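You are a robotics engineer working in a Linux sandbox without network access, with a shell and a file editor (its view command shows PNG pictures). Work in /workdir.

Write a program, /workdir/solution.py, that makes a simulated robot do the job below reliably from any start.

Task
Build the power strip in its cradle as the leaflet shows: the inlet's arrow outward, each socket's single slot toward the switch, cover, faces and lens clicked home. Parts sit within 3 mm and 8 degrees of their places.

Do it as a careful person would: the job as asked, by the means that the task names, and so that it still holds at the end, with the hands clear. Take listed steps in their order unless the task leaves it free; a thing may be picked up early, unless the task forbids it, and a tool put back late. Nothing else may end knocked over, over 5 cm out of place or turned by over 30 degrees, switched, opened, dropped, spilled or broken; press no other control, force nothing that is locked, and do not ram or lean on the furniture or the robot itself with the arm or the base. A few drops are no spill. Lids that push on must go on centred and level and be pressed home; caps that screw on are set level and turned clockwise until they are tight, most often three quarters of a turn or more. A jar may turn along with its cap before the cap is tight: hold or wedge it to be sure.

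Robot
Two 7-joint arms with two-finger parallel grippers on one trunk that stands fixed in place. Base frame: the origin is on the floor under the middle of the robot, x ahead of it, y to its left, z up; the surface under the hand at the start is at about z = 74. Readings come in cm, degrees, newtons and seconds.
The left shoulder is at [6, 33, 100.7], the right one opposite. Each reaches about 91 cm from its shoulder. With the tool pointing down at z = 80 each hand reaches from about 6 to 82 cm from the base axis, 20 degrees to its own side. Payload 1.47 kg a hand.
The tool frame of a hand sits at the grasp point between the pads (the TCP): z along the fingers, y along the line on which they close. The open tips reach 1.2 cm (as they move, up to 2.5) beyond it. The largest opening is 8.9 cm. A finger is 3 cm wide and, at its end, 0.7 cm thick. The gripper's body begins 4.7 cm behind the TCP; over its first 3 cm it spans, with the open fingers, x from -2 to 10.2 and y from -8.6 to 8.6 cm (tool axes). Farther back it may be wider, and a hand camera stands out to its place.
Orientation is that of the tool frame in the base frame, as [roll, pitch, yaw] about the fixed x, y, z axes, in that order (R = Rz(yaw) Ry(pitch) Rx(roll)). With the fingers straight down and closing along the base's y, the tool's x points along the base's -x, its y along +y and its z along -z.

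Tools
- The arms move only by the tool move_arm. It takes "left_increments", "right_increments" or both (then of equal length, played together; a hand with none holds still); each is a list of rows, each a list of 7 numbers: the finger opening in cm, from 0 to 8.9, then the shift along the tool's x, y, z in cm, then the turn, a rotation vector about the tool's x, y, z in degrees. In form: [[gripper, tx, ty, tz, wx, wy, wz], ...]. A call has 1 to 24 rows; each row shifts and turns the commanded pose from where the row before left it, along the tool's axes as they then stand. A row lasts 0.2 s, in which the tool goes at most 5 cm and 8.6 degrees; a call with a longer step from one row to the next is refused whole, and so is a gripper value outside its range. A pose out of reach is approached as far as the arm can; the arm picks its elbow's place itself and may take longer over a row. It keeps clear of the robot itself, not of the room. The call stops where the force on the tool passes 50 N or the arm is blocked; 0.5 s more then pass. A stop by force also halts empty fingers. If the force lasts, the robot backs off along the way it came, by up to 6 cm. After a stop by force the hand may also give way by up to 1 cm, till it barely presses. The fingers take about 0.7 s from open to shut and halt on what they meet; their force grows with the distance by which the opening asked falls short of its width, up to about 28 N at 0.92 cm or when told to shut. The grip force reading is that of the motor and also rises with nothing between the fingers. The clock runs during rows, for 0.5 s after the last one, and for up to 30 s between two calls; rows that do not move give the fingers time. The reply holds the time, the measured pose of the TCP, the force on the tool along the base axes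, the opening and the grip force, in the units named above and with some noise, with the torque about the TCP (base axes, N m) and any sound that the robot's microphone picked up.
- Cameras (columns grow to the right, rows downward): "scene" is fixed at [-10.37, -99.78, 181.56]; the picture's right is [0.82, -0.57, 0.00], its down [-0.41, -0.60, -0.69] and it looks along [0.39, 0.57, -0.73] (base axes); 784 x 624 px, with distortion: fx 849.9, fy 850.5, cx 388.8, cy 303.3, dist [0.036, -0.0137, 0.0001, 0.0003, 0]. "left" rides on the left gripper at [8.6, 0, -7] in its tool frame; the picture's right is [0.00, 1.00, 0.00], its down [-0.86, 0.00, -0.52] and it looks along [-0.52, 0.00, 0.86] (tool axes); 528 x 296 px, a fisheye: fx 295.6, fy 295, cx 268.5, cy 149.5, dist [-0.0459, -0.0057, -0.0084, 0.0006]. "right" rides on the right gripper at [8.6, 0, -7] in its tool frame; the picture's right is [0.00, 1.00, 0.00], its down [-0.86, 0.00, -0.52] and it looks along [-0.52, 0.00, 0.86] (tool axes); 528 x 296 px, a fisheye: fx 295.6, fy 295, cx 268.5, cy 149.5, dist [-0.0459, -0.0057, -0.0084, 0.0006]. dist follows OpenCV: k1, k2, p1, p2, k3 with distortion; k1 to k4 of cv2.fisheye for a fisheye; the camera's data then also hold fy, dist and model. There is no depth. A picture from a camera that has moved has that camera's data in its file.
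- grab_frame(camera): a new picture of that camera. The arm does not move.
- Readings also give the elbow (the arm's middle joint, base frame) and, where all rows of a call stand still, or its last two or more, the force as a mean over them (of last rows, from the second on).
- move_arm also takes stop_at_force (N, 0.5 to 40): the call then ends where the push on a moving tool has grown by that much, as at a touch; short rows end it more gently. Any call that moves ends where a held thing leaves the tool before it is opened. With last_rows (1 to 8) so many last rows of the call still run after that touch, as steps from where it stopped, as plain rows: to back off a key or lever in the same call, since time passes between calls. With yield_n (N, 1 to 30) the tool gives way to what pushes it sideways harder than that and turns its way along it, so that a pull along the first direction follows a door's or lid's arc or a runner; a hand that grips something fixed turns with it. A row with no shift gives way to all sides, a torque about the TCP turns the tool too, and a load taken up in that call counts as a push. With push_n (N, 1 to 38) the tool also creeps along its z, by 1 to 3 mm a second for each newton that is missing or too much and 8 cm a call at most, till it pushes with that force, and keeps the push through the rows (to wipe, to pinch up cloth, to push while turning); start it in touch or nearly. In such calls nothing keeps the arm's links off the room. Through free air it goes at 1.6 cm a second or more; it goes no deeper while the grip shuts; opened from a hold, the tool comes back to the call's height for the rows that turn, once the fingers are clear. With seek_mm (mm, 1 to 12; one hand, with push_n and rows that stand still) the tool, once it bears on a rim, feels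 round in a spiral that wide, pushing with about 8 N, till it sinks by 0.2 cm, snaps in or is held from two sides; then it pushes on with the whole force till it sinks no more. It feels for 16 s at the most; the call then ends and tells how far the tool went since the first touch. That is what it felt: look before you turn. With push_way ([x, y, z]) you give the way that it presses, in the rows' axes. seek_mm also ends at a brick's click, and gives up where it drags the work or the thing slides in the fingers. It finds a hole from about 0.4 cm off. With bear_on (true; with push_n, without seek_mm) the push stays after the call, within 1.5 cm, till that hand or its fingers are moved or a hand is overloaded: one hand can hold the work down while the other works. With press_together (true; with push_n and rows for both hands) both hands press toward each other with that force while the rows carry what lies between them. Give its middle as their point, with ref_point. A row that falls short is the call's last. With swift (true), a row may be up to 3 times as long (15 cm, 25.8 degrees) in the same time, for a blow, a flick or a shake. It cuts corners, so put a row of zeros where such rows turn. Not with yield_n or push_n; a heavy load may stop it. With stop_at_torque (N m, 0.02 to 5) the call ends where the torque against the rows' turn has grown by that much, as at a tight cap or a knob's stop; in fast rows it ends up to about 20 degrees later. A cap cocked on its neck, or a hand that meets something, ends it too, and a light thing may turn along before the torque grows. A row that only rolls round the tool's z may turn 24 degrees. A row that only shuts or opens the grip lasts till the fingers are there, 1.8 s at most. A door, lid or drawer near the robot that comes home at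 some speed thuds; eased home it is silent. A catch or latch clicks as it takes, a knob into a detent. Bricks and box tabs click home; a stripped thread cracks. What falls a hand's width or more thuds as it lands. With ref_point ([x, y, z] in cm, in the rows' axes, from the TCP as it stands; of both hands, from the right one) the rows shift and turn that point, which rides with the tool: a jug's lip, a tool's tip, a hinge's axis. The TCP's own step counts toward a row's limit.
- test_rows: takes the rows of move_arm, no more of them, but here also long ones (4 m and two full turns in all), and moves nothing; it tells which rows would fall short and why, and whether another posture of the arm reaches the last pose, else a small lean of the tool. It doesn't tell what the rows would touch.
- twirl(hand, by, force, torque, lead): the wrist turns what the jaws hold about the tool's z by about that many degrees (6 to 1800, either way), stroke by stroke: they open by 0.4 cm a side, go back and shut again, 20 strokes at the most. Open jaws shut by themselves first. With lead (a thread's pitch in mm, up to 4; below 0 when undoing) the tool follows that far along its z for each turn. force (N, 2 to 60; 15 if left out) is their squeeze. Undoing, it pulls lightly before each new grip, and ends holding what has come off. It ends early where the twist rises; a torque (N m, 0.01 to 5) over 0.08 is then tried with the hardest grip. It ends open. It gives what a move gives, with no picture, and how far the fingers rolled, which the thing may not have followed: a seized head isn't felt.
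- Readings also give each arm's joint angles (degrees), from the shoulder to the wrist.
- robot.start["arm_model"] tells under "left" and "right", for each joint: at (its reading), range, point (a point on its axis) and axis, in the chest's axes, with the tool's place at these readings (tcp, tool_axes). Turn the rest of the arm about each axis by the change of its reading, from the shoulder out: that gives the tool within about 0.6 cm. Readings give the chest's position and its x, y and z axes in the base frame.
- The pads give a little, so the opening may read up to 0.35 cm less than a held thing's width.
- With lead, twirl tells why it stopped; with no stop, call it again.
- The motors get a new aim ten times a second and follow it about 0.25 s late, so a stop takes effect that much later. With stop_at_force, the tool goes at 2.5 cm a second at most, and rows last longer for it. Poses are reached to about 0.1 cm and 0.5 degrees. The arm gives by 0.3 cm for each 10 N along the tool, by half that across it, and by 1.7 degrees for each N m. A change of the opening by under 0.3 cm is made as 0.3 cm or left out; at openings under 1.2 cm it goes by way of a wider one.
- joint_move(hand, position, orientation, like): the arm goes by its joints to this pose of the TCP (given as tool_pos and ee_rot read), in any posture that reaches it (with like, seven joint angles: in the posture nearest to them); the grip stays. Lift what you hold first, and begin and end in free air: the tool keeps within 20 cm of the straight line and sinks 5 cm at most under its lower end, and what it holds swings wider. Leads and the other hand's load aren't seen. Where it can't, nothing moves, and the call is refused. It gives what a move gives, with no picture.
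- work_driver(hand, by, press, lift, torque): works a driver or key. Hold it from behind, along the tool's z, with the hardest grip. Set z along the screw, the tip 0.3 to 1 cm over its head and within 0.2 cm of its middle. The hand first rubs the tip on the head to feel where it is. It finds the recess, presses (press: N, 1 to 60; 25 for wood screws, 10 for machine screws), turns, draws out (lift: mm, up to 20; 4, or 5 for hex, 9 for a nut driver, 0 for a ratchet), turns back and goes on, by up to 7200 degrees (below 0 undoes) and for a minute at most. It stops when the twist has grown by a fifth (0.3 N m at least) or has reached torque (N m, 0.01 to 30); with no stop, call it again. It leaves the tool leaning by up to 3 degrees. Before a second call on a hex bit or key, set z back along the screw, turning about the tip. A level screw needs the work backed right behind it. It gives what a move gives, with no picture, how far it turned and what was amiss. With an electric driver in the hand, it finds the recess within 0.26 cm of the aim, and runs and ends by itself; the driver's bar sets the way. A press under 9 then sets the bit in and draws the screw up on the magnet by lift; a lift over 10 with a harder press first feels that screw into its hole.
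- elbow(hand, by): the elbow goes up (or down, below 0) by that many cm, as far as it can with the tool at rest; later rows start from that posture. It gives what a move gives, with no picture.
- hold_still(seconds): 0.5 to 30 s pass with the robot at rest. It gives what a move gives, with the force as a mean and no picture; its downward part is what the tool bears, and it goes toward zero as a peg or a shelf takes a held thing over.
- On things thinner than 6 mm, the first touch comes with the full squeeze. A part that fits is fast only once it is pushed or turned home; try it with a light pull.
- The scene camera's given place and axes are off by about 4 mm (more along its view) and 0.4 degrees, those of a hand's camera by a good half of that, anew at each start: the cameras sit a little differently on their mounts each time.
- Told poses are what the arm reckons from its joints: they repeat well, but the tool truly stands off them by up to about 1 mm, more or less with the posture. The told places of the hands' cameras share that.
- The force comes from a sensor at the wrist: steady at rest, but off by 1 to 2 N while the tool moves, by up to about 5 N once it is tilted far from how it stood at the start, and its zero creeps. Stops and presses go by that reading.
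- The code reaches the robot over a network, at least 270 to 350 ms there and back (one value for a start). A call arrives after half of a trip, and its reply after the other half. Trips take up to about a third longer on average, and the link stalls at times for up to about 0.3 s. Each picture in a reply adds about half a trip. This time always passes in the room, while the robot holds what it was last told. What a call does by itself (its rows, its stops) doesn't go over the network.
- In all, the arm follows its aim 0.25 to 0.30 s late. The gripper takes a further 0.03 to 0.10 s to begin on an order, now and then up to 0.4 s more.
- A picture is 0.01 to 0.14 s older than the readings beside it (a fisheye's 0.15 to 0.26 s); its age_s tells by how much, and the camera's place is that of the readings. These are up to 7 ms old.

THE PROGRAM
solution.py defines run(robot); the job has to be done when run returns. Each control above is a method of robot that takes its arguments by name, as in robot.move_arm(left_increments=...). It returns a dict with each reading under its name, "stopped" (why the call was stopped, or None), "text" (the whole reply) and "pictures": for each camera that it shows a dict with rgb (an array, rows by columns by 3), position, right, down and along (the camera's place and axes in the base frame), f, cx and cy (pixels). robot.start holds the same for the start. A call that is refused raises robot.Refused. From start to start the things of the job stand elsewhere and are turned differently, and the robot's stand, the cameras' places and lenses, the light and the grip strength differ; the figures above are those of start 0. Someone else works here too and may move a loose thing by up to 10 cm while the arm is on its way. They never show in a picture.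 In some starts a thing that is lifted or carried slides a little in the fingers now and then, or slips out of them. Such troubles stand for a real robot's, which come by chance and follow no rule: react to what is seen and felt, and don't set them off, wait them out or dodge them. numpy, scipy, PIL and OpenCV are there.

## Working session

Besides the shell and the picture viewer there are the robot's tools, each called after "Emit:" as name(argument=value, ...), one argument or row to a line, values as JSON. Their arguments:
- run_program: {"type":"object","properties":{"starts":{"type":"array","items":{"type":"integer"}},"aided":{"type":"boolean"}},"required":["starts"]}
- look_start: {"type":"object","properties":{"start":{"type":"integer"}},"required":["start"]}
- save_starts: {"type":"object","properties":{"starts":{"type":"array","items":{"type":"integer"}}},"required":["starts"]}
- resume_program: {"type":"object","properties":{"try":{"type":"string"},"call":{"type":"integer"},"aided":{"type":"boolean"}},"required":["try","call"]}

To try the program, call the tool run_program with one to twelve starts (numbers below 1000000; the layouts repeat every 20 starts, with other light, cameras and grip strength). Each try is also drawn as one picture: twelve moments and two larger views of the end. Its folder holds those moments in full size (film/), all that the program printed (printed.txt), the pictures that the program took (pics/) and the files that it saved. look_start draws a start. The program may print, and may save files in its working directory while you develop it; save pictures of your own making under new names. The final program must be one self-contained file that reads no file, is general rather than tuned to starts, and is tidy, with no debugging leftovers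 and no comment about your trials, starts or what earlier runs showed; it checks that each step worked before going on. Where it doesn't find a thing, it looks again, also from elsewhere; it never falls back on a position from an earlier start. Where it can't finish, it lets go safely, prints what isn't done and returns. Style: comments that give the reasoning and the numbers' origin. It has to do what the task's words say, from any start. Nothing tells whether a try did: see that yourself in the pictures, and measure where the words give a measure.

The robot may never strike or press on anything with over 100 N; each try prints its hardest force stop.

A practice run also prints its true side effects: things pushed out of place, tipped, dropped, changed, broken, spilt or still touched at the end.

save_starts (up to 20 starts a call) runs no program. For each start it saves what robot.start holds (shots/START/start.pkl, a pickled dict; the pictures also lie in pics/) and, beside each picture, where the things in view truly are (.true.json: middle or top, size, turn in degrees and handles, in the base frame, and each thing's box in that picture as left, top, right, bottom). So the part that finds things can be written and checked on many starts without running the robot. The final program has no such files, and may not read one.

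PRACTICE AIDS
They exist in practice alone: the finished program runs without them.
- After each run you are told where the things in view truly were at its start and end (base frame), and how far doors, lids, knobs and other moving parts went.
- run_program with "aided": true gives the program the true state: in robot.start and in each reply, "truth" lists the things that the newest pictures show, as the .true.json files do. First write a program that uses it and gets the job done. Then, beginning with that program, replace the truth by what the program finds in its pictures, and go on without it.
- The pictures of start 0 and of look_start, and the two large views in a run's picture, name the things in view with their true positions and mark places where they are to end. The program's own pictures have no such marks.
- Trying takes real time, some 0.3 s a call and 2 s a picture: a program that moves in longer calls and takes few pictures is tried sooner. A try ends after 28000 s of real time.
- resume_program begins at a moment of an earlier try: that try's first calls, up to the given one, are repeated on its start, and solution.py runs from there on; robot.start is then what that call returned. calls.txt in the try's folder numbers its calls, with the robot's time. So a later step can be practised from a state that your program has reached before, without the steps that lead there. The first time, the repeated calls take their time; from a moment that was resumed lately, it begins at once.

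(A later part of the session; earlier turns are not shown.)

```bash
cd /workdir && ls && wc -l src/* && cat src/a_base.py src/b_vision.py src/c_parts.py
```

```text
__pycache__
dev
mk.sh
pics
res.sh
runs
shots
solution.py
src
start0
   63 src/a_base.py
  286 src/b_vision.py
  182 src/c_parts.py
  233 src/d_find.py
  199 src/e_arm.py
  161 src/f_bench.py
  200 src/g_hands.py
  167 src/h_plan.py
  342 src/i_job.py
 1833 total
import collections
import contextlib
import copy
import functools
import itertools

import cv2
import numpy as np
from scipy import ndimage
from scipy.spatial import ConvexHull
from scipy.spatial.transform import Rotation

# --------------------------------------------------------------------------------------------------
# Poses are 4 x 4 matrices; lengths are in cm and angles in degrees.
# --------------------------------------------------------------------------------------------------

inv = np.linalg.inv
norm = np.linalg.norm


def shift(x=0.0, y=0.0, z=0.0):
    T = np.eye(4)
    T[:3, 3] = x, y, z
    return T


def turn(x=0.0, y=0.0, z=0.0):
    """The pose turned by a rotation vector."""
    T = np.eye(4)
    T[:3, :3] = cv2.Rodrigues(np.radians(np.array([x, y, z], float)))[0]
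    return T


def twist(v):
    """Six numbers (shift, rotation vector) as a pose."""
    return shift(*v[:3]) @ turn(*v[3:])


def untwist(T):
    return np.r_[T[:3, 3], Rotation.from_matrix(T[:3, :3]).as_rotvec(degrees=True)]


def apply(T, points):
    return np.asarray(points, float) @ T[:3, :3].T + T[:3, 3]


def wrap(angle):
    return (angle + 180.0) % 360.0 - 180.0


def heading(T):
    """The turn about the vertical, read from the y axis, which a lean of the tool leaves level."""
    return np.degrees(np.arctan2(-T[0, 1], T[1, 1]))


def tool_pose(position, yaw, lean=0.0):
    """Fingers down. At yaw 0 the camera is on the -x side; a lean above 0 lifts it over the tips."""
    return shift(*position) @ turn(z=yaw) @ turn(y=180.0 + lean)


def lean_of(T):
    R = (turn(z=-heading(T)) @ T)[:3, :3]
    return np.degrees(np.arctan2(-R[0, 2], -R[2, 2]))


# --------------------------------------------------------------------------------------------------
# Seeing: the edges of a known shape are fitted to the edges in the pictures
# --------------------------------------------------------------------------------------------------

def box(sx, sy, z0, z1, x=0.0, y=0.0, bevel=(0, 0, 0, 0), bevel_height=0.0):
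    """The corners of a box; bevel draws its top in on the -x, +x, -y and +y side."""
    xs, ys = (x - sx / 2, x + sx / 2), (y - sy / 2, y + sy / 2)
    top = itertools.product((xs[0] + bevel[0], xs[1] - bevel[1]), (ys[0] + bevel[2], ys[1] - bevel[3]), (z1,))
    return np.array(list(itertools.product(xs, ys, (z0, z1 - bevel_height))) + list(top))


def drum(radius, z0, z1, sides=20):
    a = np.arange(sides) * 2 * np.pi / sides
    return np.array([(radius * np.cos(t), radius * np.sin(t), z) for t in a for z in (z0, z1)])


def hidden(planes, eye, points):
    """Which points lie behind or inside one of the convex solids given by their planes (solids, n, 4)."""
    at_points = planes[..., :3] @ points.T.astype(np.float32) + planes[..., 3:]
    rate = (planes[..., :3] @ eye.astype(np.float32) + planes[..., 3])[..., None] - at_points
    cross = -at_points / np.where(np.abs(rate) < 1e-6, 1e-6, rate)
    enter = np.where(rate <= -1e-6, cross, 0).max(1)
    leave = np.where(rate > -1e-6, cross, 1).min(1)
    return (enter < leave).any(0)


class Shape:
    """Convex solids, and points along their edges and round the polygons printed on the first one."""

    def __init__(self, solids, prints=(), step=0.15, plain=(), rounding=0.0):
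        """Solids numbered in plain only hide things; rounding is the radius of the first solid's edges."""
        self.solids, self.prints, self.settings = solids, prints, (step, plain, rounding)
        corners = np.vstack(solids)
        self.low, self.high = corners.min(0), corners.max(0)
        hulls = [ConvexHull(s) for s in solids]
        faces = [np.unique(h.equations.round(5), axis=0) for h in hulls]
        most = max(map(len, faces))
        planes = np.array([np.vstack([f] + [f[:1]] * (most - len(f))) for f in faces], np.float32)
        self.planes = planes + np.float32([0, 0, 0, 0.012])  # drawn in, so that no edge hides itself
        self.bounds = np.float32([np.c_[np.vstack([np.eye(3), -np.eye(3)]), np.r_[-self.high, self.low]]])
        edges = []
        for p in prints:
            out = faces[0][np.argmax(faces[0] @ np.append(p.mean(0), 1)), :3]
            edges += [(a, b, out, out, -1) for a, b in zip(p, np.roll(p, 1, 0))]
        for k, h in enumerate(hulls):
            for i, j in zip(np.repeat(np.arange(len(h.simplices)), 3), h.neighbors.ravel()):
                n1, n2 = h.equations[i, :3], h.equations[j, :3]
                if i < j and n1 @ n2 < 0.9999 and k not in plain:
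                    edges.append((*h.points[np.intersect1d(h.simplices[i], h.simplices[j])], n1, n2, k))
        rows = []
        for number, (a, b, n1, n2, k) in enumerate(edges):
            length = norm(b - a)
            margin = min(0.08, length / 2)  # corners are blurred
            n = max(int((length - 2 * margin) / step) + 1, 3 * (k < 0))
            for t in margin + (np.arange(n) + 0.5) / n * (length - 2 * margin):
                rows.append(np.r_[a + (b - a) * t / length, (b - a) / length, n1, n2, k, number])
        rows = np.array(rows).reshape(-1, 14)
        # Where an edge runs in or along another solid there is no line to be seen.
        inside = (planes[..., :3] @ rows[:, :3].T + planes[..., 3:]).max(1) < 0.01
        rows = rows[(inside.sum(0) <= 1) | (rows[:, 12] < 0)]
        self.points, self.tangents, self.side1, self.side2 = np.split(rows[:, :12], 4, axis=1)
        self.edge_number = rows[:, 13].astype(int)
        self.rounding = rounding * (rows[:, 12:13] == 0)
        # The facets of a round thing show only at its outline.
        self.smooth = ((self.side1 * self.side2).sum(1) > 0.9) & (rows[:, 12] >= 0)

    def placed(self, T):
        return Shape([apply(T, s) for s in self.solids], [apply(T, p) for p in self.prints], *self.settings)

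    def visible(self, eye):
        """The edge points seen from eye (in the shape's own frame): their numbers and where they show."""
        sight = eye - self.points
        front1, front2 = (sight * self.side1).sum(1) > 0, (sight * self.side2).sum(1) > 0
        index = np.flatnonzero(np.where(self.smooth, front1 != front2, front1 | front2))
        index = index[~hidden(self.planes, eye, self.points[index])]
        # A rounded edge shows where the sight line grazes it, or else half way round.
        corner = (self.side1 + self.side2)[index]
        graze = np.cross(self.tangents[index], sight[index])
        graze *= np.sign((graze * corner).sum(1, keepdims=True))
        out = np.where((front1 != front2)[index, None], graze, corner)
        out /= norm(out, axis=1, keepdims=True) + 1e-9
        return index, self.points[index] + self.rounding[index] * (out - corner)

    def distance(self, points, enough=2.0):
        """How near the nearest of the points (in the shape's own frame) comes, if nearer than enough."""
        near = points[((points > self.low - enough) & (points < self.high + enough)).all(1)]
        away = (self.planes[..., :3] @ near.T.astype(np.float32) + self.planes[..., 3:]).max(1)
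        return away.min(initial=enough)


def gap(a, pose_a, b, pose_b):
    """The room between two shapes, up to 2 cm; below zero where they cut into each other."""
    T = inv(pose_a) @ pose_b
    return min(a.distance(apply(T, b.points)), b.distance(apply(inv(T), a.points)))


def sample(image, uv):
    """The image's values at pixel places of any shape."""
    flat = uv.reshape(-1, 2).astype(np.float32)
    grid = np.resize(flat, (len(flat) // 256 + 1, 256, 2))
    values = cv2.remap(image, grid, None, cv2.INTER_LINEAR, borderMode=cv2.BORDER_REPLICATE)
    return values.reshape(grid.shape[0] * 256, -1)[:len(flat)].reshape(uv.shape[:-1] + image.shape[2:])


UNLIKELY = 0.008  # the support that a fit must gain to stray by one standard deviation


def clearness(contrast):
    """From 0 for the grain of a picture (2 grey levels a pixel) to 1 for any plain edge."""
    return np.clip((contrast - 2.0) / 10.0, 0, 1)


def told_pose(picture):
    T = shift(*picture["position"])
    T[:3, :3] = Rotation.from_matrix(np.array([picture["right"], picture["down"], picture["along"]]).T).as_matrix()
    return T


class View:
    """One picture. arm.lens is the error of the camera's told place, which calibrating finds."""

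    def __init__(self, picture, arm):
        self.arm, self.data = arm, picture
        self.rgb = np.asarray(picture["rgb"])[..., :3]
        self.image = cv2.GaussianBlur(self.rgb.astype(np.float32), (0, 0), 0.6)
        self.told = told_pose(picture)
        self.tool = self.told @ inv(arm.mount)
        self.fingers = finger_shape(round(arm.width, 1))
        self.screens = [(self.fingers, self.tool)]  # what may stand in front of the thing looked at

    @property
    def pose(self):
        return self.told @ twist(self.arm.lens)

    def pixels(self, q):
        """Points in the camera's frame to pixels, by OpenCV's fisheye model."""
        c, k = self.data, self.data["dist"]
        r = np.hypot(q[..., 0], q[..., 1]) + 1e-9
        a = np.minimum(np.arctan2(r, q[..., 2]), 1.35)  # the polynomial turns back beyond that
        b = a * a
        s = a * (1 + b * (k[0] + b * (k[1] + b * (k[2] + b * k[3])))) / r
        return np.stack([q[..., 0] * s * c["f"] + c["cx"], q[..., 1] * s * c["fy"] + c["cy"]], -1)

    def project(self, points):
        return self.pixels(apply(inv(self.pose), points))

    def within(self, uv, margin=4):
        rows, columns = self.rgb.shape[:2]
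        return ((uv > margin) & (uv < (columns - 1 - margin, rows - 1 - margin))).all(-1)

    def behind(self, things):
        """The same view, knowing that these things hide what lies behind them."""
        view = copy.copy(self)
        view.screens = self.screens + [(t.kind.shape, t.pose) for t in things]
        return view

    def screened(self, points):
        """Which points (base frame) are behind the screens."""
        behind = np.zeros(len(points), bool)
        eye = self.pose[:3, 3]
        for shape, pose in self.screens:
            back = inv(pose)
            local, local_eye = apply(back, points), apply(back, eye)
            near = np.flatnonzero(hidden(shape.bounds, local_eye, local) & ~behind)
            behind[near] = hidden(shape.planes, local_eye, local[near])
        return behind

    def slopes(self, uv, normal, reach):
        """How steeply the colour changes along each normal, at every half pixel within reach."""
        steps = np.arange(-2 * int(np.ceil(reach)) - 1, 2 * int(np.ceil(reach)) + 2) / 2
        along = normal[:, ::-1] * (1, -1)
        line = uv[:, None] + steps[None, :, None] * normal[:, None]
        profile = sum(sample(self.image, line + s * along[:, None]) for s in (-1.0, 0.0, 1.0)) / 3
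        return steps[1:-1], norm(profile[:, 2:] - profile[:, :-2], axis=-1)

    def edge_offsets(self, uv, normal, reach):
        """How far along each normal the likeliest edge lies (pixels), and its contrast."""
        steps, slope = self.slopes(uv, normal, reach + 1)
        before, peak, after = slope[:, :-2], slope[:, 1:-1], slope[:, 2:]
        merit = np.sqrt(peak) * np.exp(-(steps[1:-1] / reach) ** 2) * ((peak >= before) & (peak > after))
        best = (np.arange(len(uv)), merit.argmax(1))
        bend = np.minimum(before[best] - 2 * peak[best] + after[best], -1e-6)
        offset = steps[1:-1][best[1]] + np.clip(0.25 * (before[best] - after[best]) / bend, -0.5, 0.5)
        return offset, peak[best] * (merit[best] > 0)

    def likely_offsets(self, uv, normal, moves):
        """Up to four unlike ways to move the points together onto edges, the best first.

        moves holds their pixels per standard deviation of each unknown. Thin walls have edges side by
        side, where the nearest is often the wrong one, so many moves are drawn and the best are improved.
        """
        ways, sizes, _ = np.linalg.svd(moves, full_matrices=False)
        moves = (ways * sizes)[:, sizes > 0.2 * np.sqrt(len(uv))]
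        some = slice(None, None, len(uv) // 250 + 1)
        steps, slope = self.slopes(uv[some], normal[some], min(45.0, 3 + 2.5 * norm(moves, axis=1).max()))
        peaks = clearness(slope) * (slope >= ndimage.maximum_filter1d(slope, 3))
        random = np.random.default_rng(0)
        tries = np.zeros((1, moves.shape[1]))
        for count, scatter, blur in ((3000, 1.0, 2.0), (40, 0.25, 1.3), (40, 0.08, 1.0)):
            field = np.max([np.roll(peaks, i, 1) * np.exp(-(i / 2 / blur) ** 2) for i in range(-6, 7)], axis=0)
            near = tries + scatter * random.standard_normal((count, *tries.shape))
            near[0] = tries
            index = np.clip(np.rint(2 * (near @ moves[some].T - steps[0])).astype(int), 0, len(steps) - 1)
            merit = field[np.arange(len(field)), index].mean(-1) - UNLIKELY * (near ** 2).sum(-1)
            if len(tries) == 1:
                tries = near[np.argsort(-merit[:, 0])[:30], 0]
            else:
                tries = near[merit.argmax(0), np.arange(30)][np.argsort(-merit.max(0))]
        found = []
        for offsets in tries @ moves.T:
            if all(np.abs(offsets - other).max() > 2.5 for other in found):
                found.append(offsets)
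        return found[:4]


def seen_edges(view, shape, in_camera):
    """The shape's edge points that the view shows: numbers, places, pixels and normals in the picture."""
    index, local = shape.visible(inv(in_camera)[:3, 3])
    points = apply(in_camera, local)
    uv = view.pixels(points)
    along = view.pixels(points + 0.01 * shape.tangents[index] @ in_camera[:3, :3].T) - uv
    length = norm(along, axis=1)
    keep = view.within(uv) & (length * norm(points, axis=1) > 0.003 * view.data["f"])  # not seen end on
    keep[keep] = ~view.screened(apply(view.pose, points[keep]))
    return index[keep], local[keep], uv[keep], along[keep, ::-1] * (1, -1) / length[keep, None]


def support(view, uv, normal):
    """For each point: 1 where a clear edge runs through it, down to 0."""
    if len(uv) == 0:
        return np.zeros(0)
    offset, contrast = view.edge_offsets(uv, normal, 2)
    return clearness(contrast) * np.exp(-offset ** 2)


def linearised(terms, x):
    """For each picture: its view, the edge points' pixels and normals, and how they move with x."""
    for _, group in itertools.groupby(terms, lambda term: id(term[0].image)):
        rows = []
        for view, shape, place in group:
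            T = place(x)
            _, local, uv, normal = seen_edges(view, shape, T)
            if len(uv):
                moved = np.array([apply(place(x + dx), local) for dx in np.eye(len(x)) * 1e-3])
                rows.append((uv, normal, ((view.pixels(moved) - uv) * normal).sum(-1).T * 1e3))
        if rows:
            yield (view, *map(np.vstack, zip(*rows)))


def stepped(x, spread, J, miss, weight, scales):
    """One step of least squares that heeds the less a point, the farther it stays beyond the scale."""
    step = np.zeros(len(x))
    for scale in scales:
        w = weight / (1 + ((miss - J @ step) / scale) ** 2) ** 2
        step = np.linalg.solve(J.T @ (J * w[:, None]) + np.diag(spread ** -2.0), J.T @ (w * miss) - x / spread ** 2)
    return x + step


def refined(terms, spread, x):
    """From x to the nearest edges. Gives the new x and the mean support."""
    for reach in (2.5, 1.5, 1.5):
        seen = [(J, *view.edge_offsets(uv, normal, reach)) for view, uv, normal, J in linearised(terms, x)]
        if not seen:
            return x, 0.0
        J, miss, contrast = map(np.concatenate, zip(*seen))
        weight, last = clearness(contrast), x
        x = stepped(x, spread, J, miss, weight, [0.35 * reach] * 4)
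    return x, (weight * np.exp(-(miss - J @ (x - last)) ** 2)).mean()


def fit_edges(terms, spread, search=True):
    """Find the numbers x that lay the shapes' edges on the pictures' edges; gives x and the mean support.

    Each term is (view, shape, function from x to the shape's pose in the camera's frame); spread is how
    far each number is expected from zero.
    """
    spread = np.asarray(spread, float)
    starts = [np.zeros(len(spread))]
    seen = list(linearised(terms, starts[0])) if search else []
    for misses in zip(*(view.likely_offsets(uv, normal, J * spread) for view, uv, normal, J in seen)):
        starts.append(stepped(starts[0], spread, np.vstack([s[3] for s in seen]), np.concatenate(misses),
                              1.0, (100, 8, 4, 2)))
    fits = [refined(terms, spread, x) for x in starts]
    return max(fits, key=lambda fit: fit[1] - UNLIKELY * ((fit[0] / spread) ** 2).sum())


# --------------------------------------------------------------------------------------------------
# The kit. Sizes were taken from hand-camera pictures of the parts. A part's frame has z = 0 at its
# foot and x along the finished strip, with the switch end at -x.
# --------------------------------------------------------------------------------------------------

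TABLE, LIGHT, DARK, RED, AMBER, GREEN, TAKEN = 1, 2, 4, 8, 16, 32, 64  # colour classes, as bits
SOCKETS = (-2.6, 2.6, 7.8, 13.0)
INLET_X, SWITCH_X, LAMP_X = -14.2, -10.2, -6.8
RAIL_X, RAIL_Y = 5.01, 1.9
PLATE, FLOOR, RIM, LID = 0.75, 0.3, 1.1, 3.1  # heights of the cradle's plate, the shell's floor and rim, the cover
SIDES = (-1, 1)


def walls(sx, sy, thick, z0, z1, x=0.0):
    """Four walls round a pocket of sx by sy."""
    return ([box(thick, sy + 2 * thick, z0, z1, x + s * (sx + thick) / 2) for s in SIDES]
            + [box(sx + 2 * thick, thick, z0, z1, x, s * (sy + thick) / 2) for s in SIDES])


def patch(sx, sy, z, x=0.0, y=0.0, angle=0.0):
    """The corners of a rectangle on a level face."""
    corners = [(u * sx / 2, v * sy / 2, 0) for u, v in ((-1, -1), (1, -1), (1, 1), (-1, 1))]
    return apply(shift(x, y, z) @ turn(z=angle), corners)


class Kind:
    """One sort of thing: its edges, its coloured patches, and how it can be taken.

    It is looked for where its telltale colours show. turns is how many ways round it looks the same.
    A grip is (turn of the hand from closing along the part's y, width between the pads, height of the
    fingertips over its foot, place along its x); spare grips serve only to bring it nearer.
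    """

    def __init__(self, name, shape, paint, telltale=None, count=1, turns=2, grips=(), spare_grips=()):
        self.name, self.shape, self.paint, self.telltale = name, shape, paint, telltale or paint[0][1]
        self.count, self.turns, self.grips, self.spare_grips = count, turns, list(grips), list(spare_grips)
        self.size = shape.high - shape.low
        self.length = self.size.max()
        self.middle = (shape.high + shape.low) / 2
        self.part, self.lie = self, np.eye(4)  # the kind that it is when upright, and that one's pose in this
        self.toppled = []  # the ways in which it may come to lie after a fall, each a kind of its own

    def may_topple(self, tilt, turns, angles):
        """Add a way to lie. angles are the turns of a hand whose lean can tip it toward its feet."""
        corners = apply(tilt, np.vstack(self.shape.solids))
        low, high = corners.min(0), corners.max(0)
        lie, size = shift(*-(low + high)[:2] / 2, -low[2]) @ tilt, high - low
        grips = [(a, size[1 - a // 90 % 2], max(0.1, min(size[2] / 2 - 0.1, 0.25), size[2] - 2.0), 0) for a in angles]
        kind = Kind("toppled " + self.name, self.shape.placed(lie), [(apply(lie, c), colour) for c, colour in self.paint],
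                    self.telltale, turns=turns, grips=grips)
        kind.part, kind.lie = self, lie
        self.toppled.append(kind)


def cradle_kind():
    plate, mark = box(38.0, 9.2, 0, PLATE), patch(1.17, 0.77, PLATE, -10.0, -4.0)
    guides = [box(0.6, 6.8, PLATE, 1.45, s * 16.35, 0, (0.2 * (s > 0), 0.2 * (s < 0), 0, 0), 0.2) for s in SIDES]
    guides += [box(4.75, 0.55, PLATE, 1.45, s * 13.88, u * 3.125, (0, 0, 0.2 * (u > 0), 0.2 * (u < 0)), 0.2)
               for s in SIDES for u in SIDES]
    shape = Shape([plate] + guides, [mark], step=0.3, rounding=0.08)
    return Kind("cradle", shape, [(plate, LIGHT)] + [(g, DARK | LIGHT) for g in guides] + [(mark, RED)], turns=1)


def shell_kind():
    solids = [box(31.9, 5.5, 0.05, FLOOR)] + walls(31.4, 5.0, 0.3, 0.1, RIM)
    pockets = [(2.26, 3.06, 0.82, INLET_X), (2.06, 2.66, 1.04, SWITCH_X), (1.08, 2.28, 1.4, LAMP_X)]
    for sx, sy, top, x in pockets + [(3.05, 2.66, 0.72, x) for x in SOCKETS]:
        solids += walls(sx, sy, 0.23, 0.1, top, x)
    for s in SIDES:
        solids += [box(1.22, 0.24, 0.2, 1.8, x, s * 2.37) for x in (-8.6, 5.4)]  # the cover's catches
        solids += [box(0.82, 0.19, 0.2, RIM, x, s * RAIL_Y + u * 0.345) for x in (0.0, 10.4) for u in SIDES]
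        solids += [box(0.21, 0.56, 0.2, RIM, RAIL_X + u * 10.17, s * RAIL_Y) for u in SIDES]
        solids += [box(0.35, 0.35, 0.2, 1.8, u * 15.43, s * 2.34) for u in SIDES]
    return Kind("shell", Shape(solids, step=0.3, plain=[0]), [(box(32.0, 5.6, 0, RIM), LIGHT)], turns=1,
                grips=[(0, 5.6, 0.2, x) for x in (0.0, -2.0, 2.0, -4.5, 4.5)])


def cover_kind():
    body = box(32.0, 5.6, 0, LID)
    holes = [patch(3.6, 3.2, LID, x) for x in SOCKETS]
    holes += [patch(0.92, 0.92, LID, LAMP_X), patch(2.19, 2.78, LID, SWITCH_X)]
    paint = [(body, LIGHT)] + [(h, TABLE | DARK) for h in holes]
    return Kind("cover", Shape([body], holes, step=0.3, rounding=0.3), paint, turns=1,
                grips=[(0, 5.6, 1.2, x) for x in (0.0, -2.0, 2.0, -4.5, 4.5)])


def plain_kind(name, paint, prints=(), rounding=0.0, **more):
    """A thing whose coloured solids are all there is to its shape."""
    solids = [corners for corners, _ in paint if np.ptp(corners[:, 2]) > 0]
    return Kind(name, Shape(solids, prints, step=0.3 if np.ptp(solids[0][:, 0]) > 9 else 0.12, rounding=rounding),
                paint, **more)


METAL = AMBER | DARK | GREEN  # brass mirrors the table from the side
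ARROW = np.array([(-0.77, 0, 3.0), (0.65, -0.66, 3.0), (0.65, 0.66, 3.0)])
SLOTS = [patch(0.89, 0.26, 1.48, -0.79)] + [patch(0.89, 0.26, 1.48, 0.51, s * 0.75, -30 * s) for s in SIDES]
COPPER = [patch(1.2, 0.4, 1.7, x) for x in (-7.8, -2.6, 2.6, 7.8)]  # over a rail's top edge, 0.9 cm down its sides
COPPER += [patch(1.2, 0.9, s * 0.2, x, 1.25)[:, [0, 2, 1]] for x in (-7.8, -2.6, 2.6, 7.8) for s in SIDES]
ON_REST = [shift(0, s * RAIL_Y, 0.4) for s in SIDES]

CRADLE, SHELL, COVER = cradle_kind(), shell_kind(), cover_kind()
# A rail is taken beside the shell's catch at its middle, and no deeper than the shell's rim allows.
RAIL = plain_kind("rail", [(box(20.0, 0.4, 0, 1.7), METAL)], COPPER, telltale=AMBER, count=2,
                  grips=[(0, 0.4, 0.95, x) for x in (-2.2, 2.2, -2.8, 2.8)])
REST = plain_kind("rail rest", [(box(10.0, 5.55, 0, 0.42), METAL)]
                  + [(box(1.2, 5.6, 0.42, 1.08, s * 4.4), METAL) for s in SIDES])
RACK = plain_kind("rails on their rest", REST.paint + [(apply(T, RAIL.paint[0][0]), METAL) for T in ON_REST],
                  telltale=AMBER)
INLET = plain_kind("inlet", [(box(2.2, 3.0, 0, 3.0), DARK), (ARROW, LIGHT)], [ARROW], turns=1,
                   grips=[(90, 2.2, 1.6, 0), (0, 3.0, 1.6, 0)])
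SWITCH = plain_kind("switch", [(box(2.0, 2.6, 0, 4.03, 0, 0, (0.2,) * 4, 0.2), DARK), (box(1.5, 2.1, 4.03, 4.4), RED)],
                    telltale=DARK | RED, grips=[(0, 2.6, 2.2, 0), (90, 2.0, 2.4, 0)])
RESISTOR = plain_kind("resistor", [(drum(0.5, -1.0, 1.0)[:, [0, 2, 1]] + (0, 0, 0.5), RED)],
                      grips=[(90, 1.0, 0.27, 0)], spare_grips=[(0, 3.8, 0.15, 0)])
BLOCK = plain_kind("contact block", [(box(3.0, 2.6, 0, 1.7), DARK | AMBER)]
                   + [(w, DARK) for w in walls(1.68, 2.22, 0.2, 1.7, 2.04)] + [(box(1.0, 2.68, 0.7, 1.6), METAL)],
                   telltale=DARK, count=4, grips=[(90, 3.0, 0.85, 0), (0, 2.65, 0.5, 0)])
SHUTTER = plain_kind("shutter", [(box(1.41, 2.01, 0.05, 1.2, 0, 0, (0.15,) * 4, 0.17), AMBER)], count=4,
                     grips=[(0, 2.0, 0.55, 0), (90, 1.4, 0.55, 0)])
FACE = plain_kind("socket face", [(box(4.42, 4.2, 0.63, 1.48), LIGHT), (box(3.5, 3.1, 0, 0.63), LIGHT | DARK)], SLOTS,
                  rounding=0.18, count=4, turns=1, grips=[(0, 4.2, 0.87, 0), (90, 4.4, 0.87, 0)])
LENS = plain_kind("lens", [(drum(0.755, 0.64, 1.44), GREEN), (drum(0.41, 0, 0.64), GREEN | DARK)], turns=12,
                  grips=[(a, 1.5, 0.8, 0) for a in range(0, 180, 30)])
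SMALL_KINDS = (INLET, SWITCH, RESISTOR, BLOCK, SHUTTER, FACE, LENS)
RAIL.may_topple(turn(x=90), 1, [0])
for part in (INLET, SWITCH, BLOCK, SHUTTER, FACE, LENS):
    for side in range(0, 360 // part.turns, 90):
        part.may_topple(turn(y=-90) @ turn(z=side), 1, [0])  # on a side, with its foot toward +x
    part.may_topple(turn(x=180), part.turns, range(0, 360, 90))  # on its head


class Thing:
    def __init__(self, kind, pose, seen_from=0.0):
        self.kind, self.pose = kind, pose
        self.seen_from = seen_from  # how far off the camera was that told what it is; 0 if that is certain
        self.doubtful = False  # found where a part that may have toppled is missing
        self.loose = kind is not CRADLE

    @property
    def middle(self):
        return apply(self.pose, self.kind.middle)

    def moved(self, x):
        """Its pose after a shift and a turn about its middle (six numbers, base axes)."""
        return shift(*self.middle) @ twist(x) @ shift(*-self.middle) @ self.pose


# --------------------------------------------------------------------------------------------------
# The hand, in the tool's frame. Sizes are the task's, filled in from the other hand's pictures.
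# --------------------------------------------------------------------------------------------------

def tip_reach(width):
    """How far the tips stand beyond the TCP: they swing on 5.47 cm links (found by touch)."""
    return 2.54 - 5.47 + np.sqrt(5.47 ** 2 - (width / 2 - 0.95) ** 2)


def finger_solids(width, more=0.0):
    """Pad, rib and links of both fingers, all grown by more."""
    tip, solids = tip_reach(width), []
    for s in SIDES:
        def slab(wide, inner, outer, z):
            return [(x * (wide + more), s * (width / 2 + y), tip + z + more)
                    for x in SIDES for y in (inner - more, outer + more)]
        solids += [slab(1.5, 0, 0.68, 0) + slab(1.5, 0, 0.68, -4.5),
                   slab(1.2, 0.6, 1.3, -1.0) + slab(1.2, 0.6, 1.3, -4.5),
                   slab(1.9, 0.1, 1.6, -3.9) + slab(1.9, -0.3, 5.2 - 0.12 * width, -6.6)]
    return [np.array(s) for s in solids]


@functools.lru_cache(None)
def finger_shape(width):
    """What the fingers hide from the camera, with a margin for its blur and its mounting."""
    return Shape(finger_solids(width, 0.15), step=0.5)


@functools.lru_cache(None)
def hand_shape(width):
    body = [box(4.0, 17.2, -9.0, -5.2), box(7.2, 11.2, -14.0, -4.7), box(3.0, 6.0, -14.0, -9.0, -5.0),
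            box(7.0, 5.0, -11.0, -5.2, 6.8), box(10.0, 10.0, -30.0, -14.0)]
    return Shape(finger_solids(width) + body, step=0.4)
```

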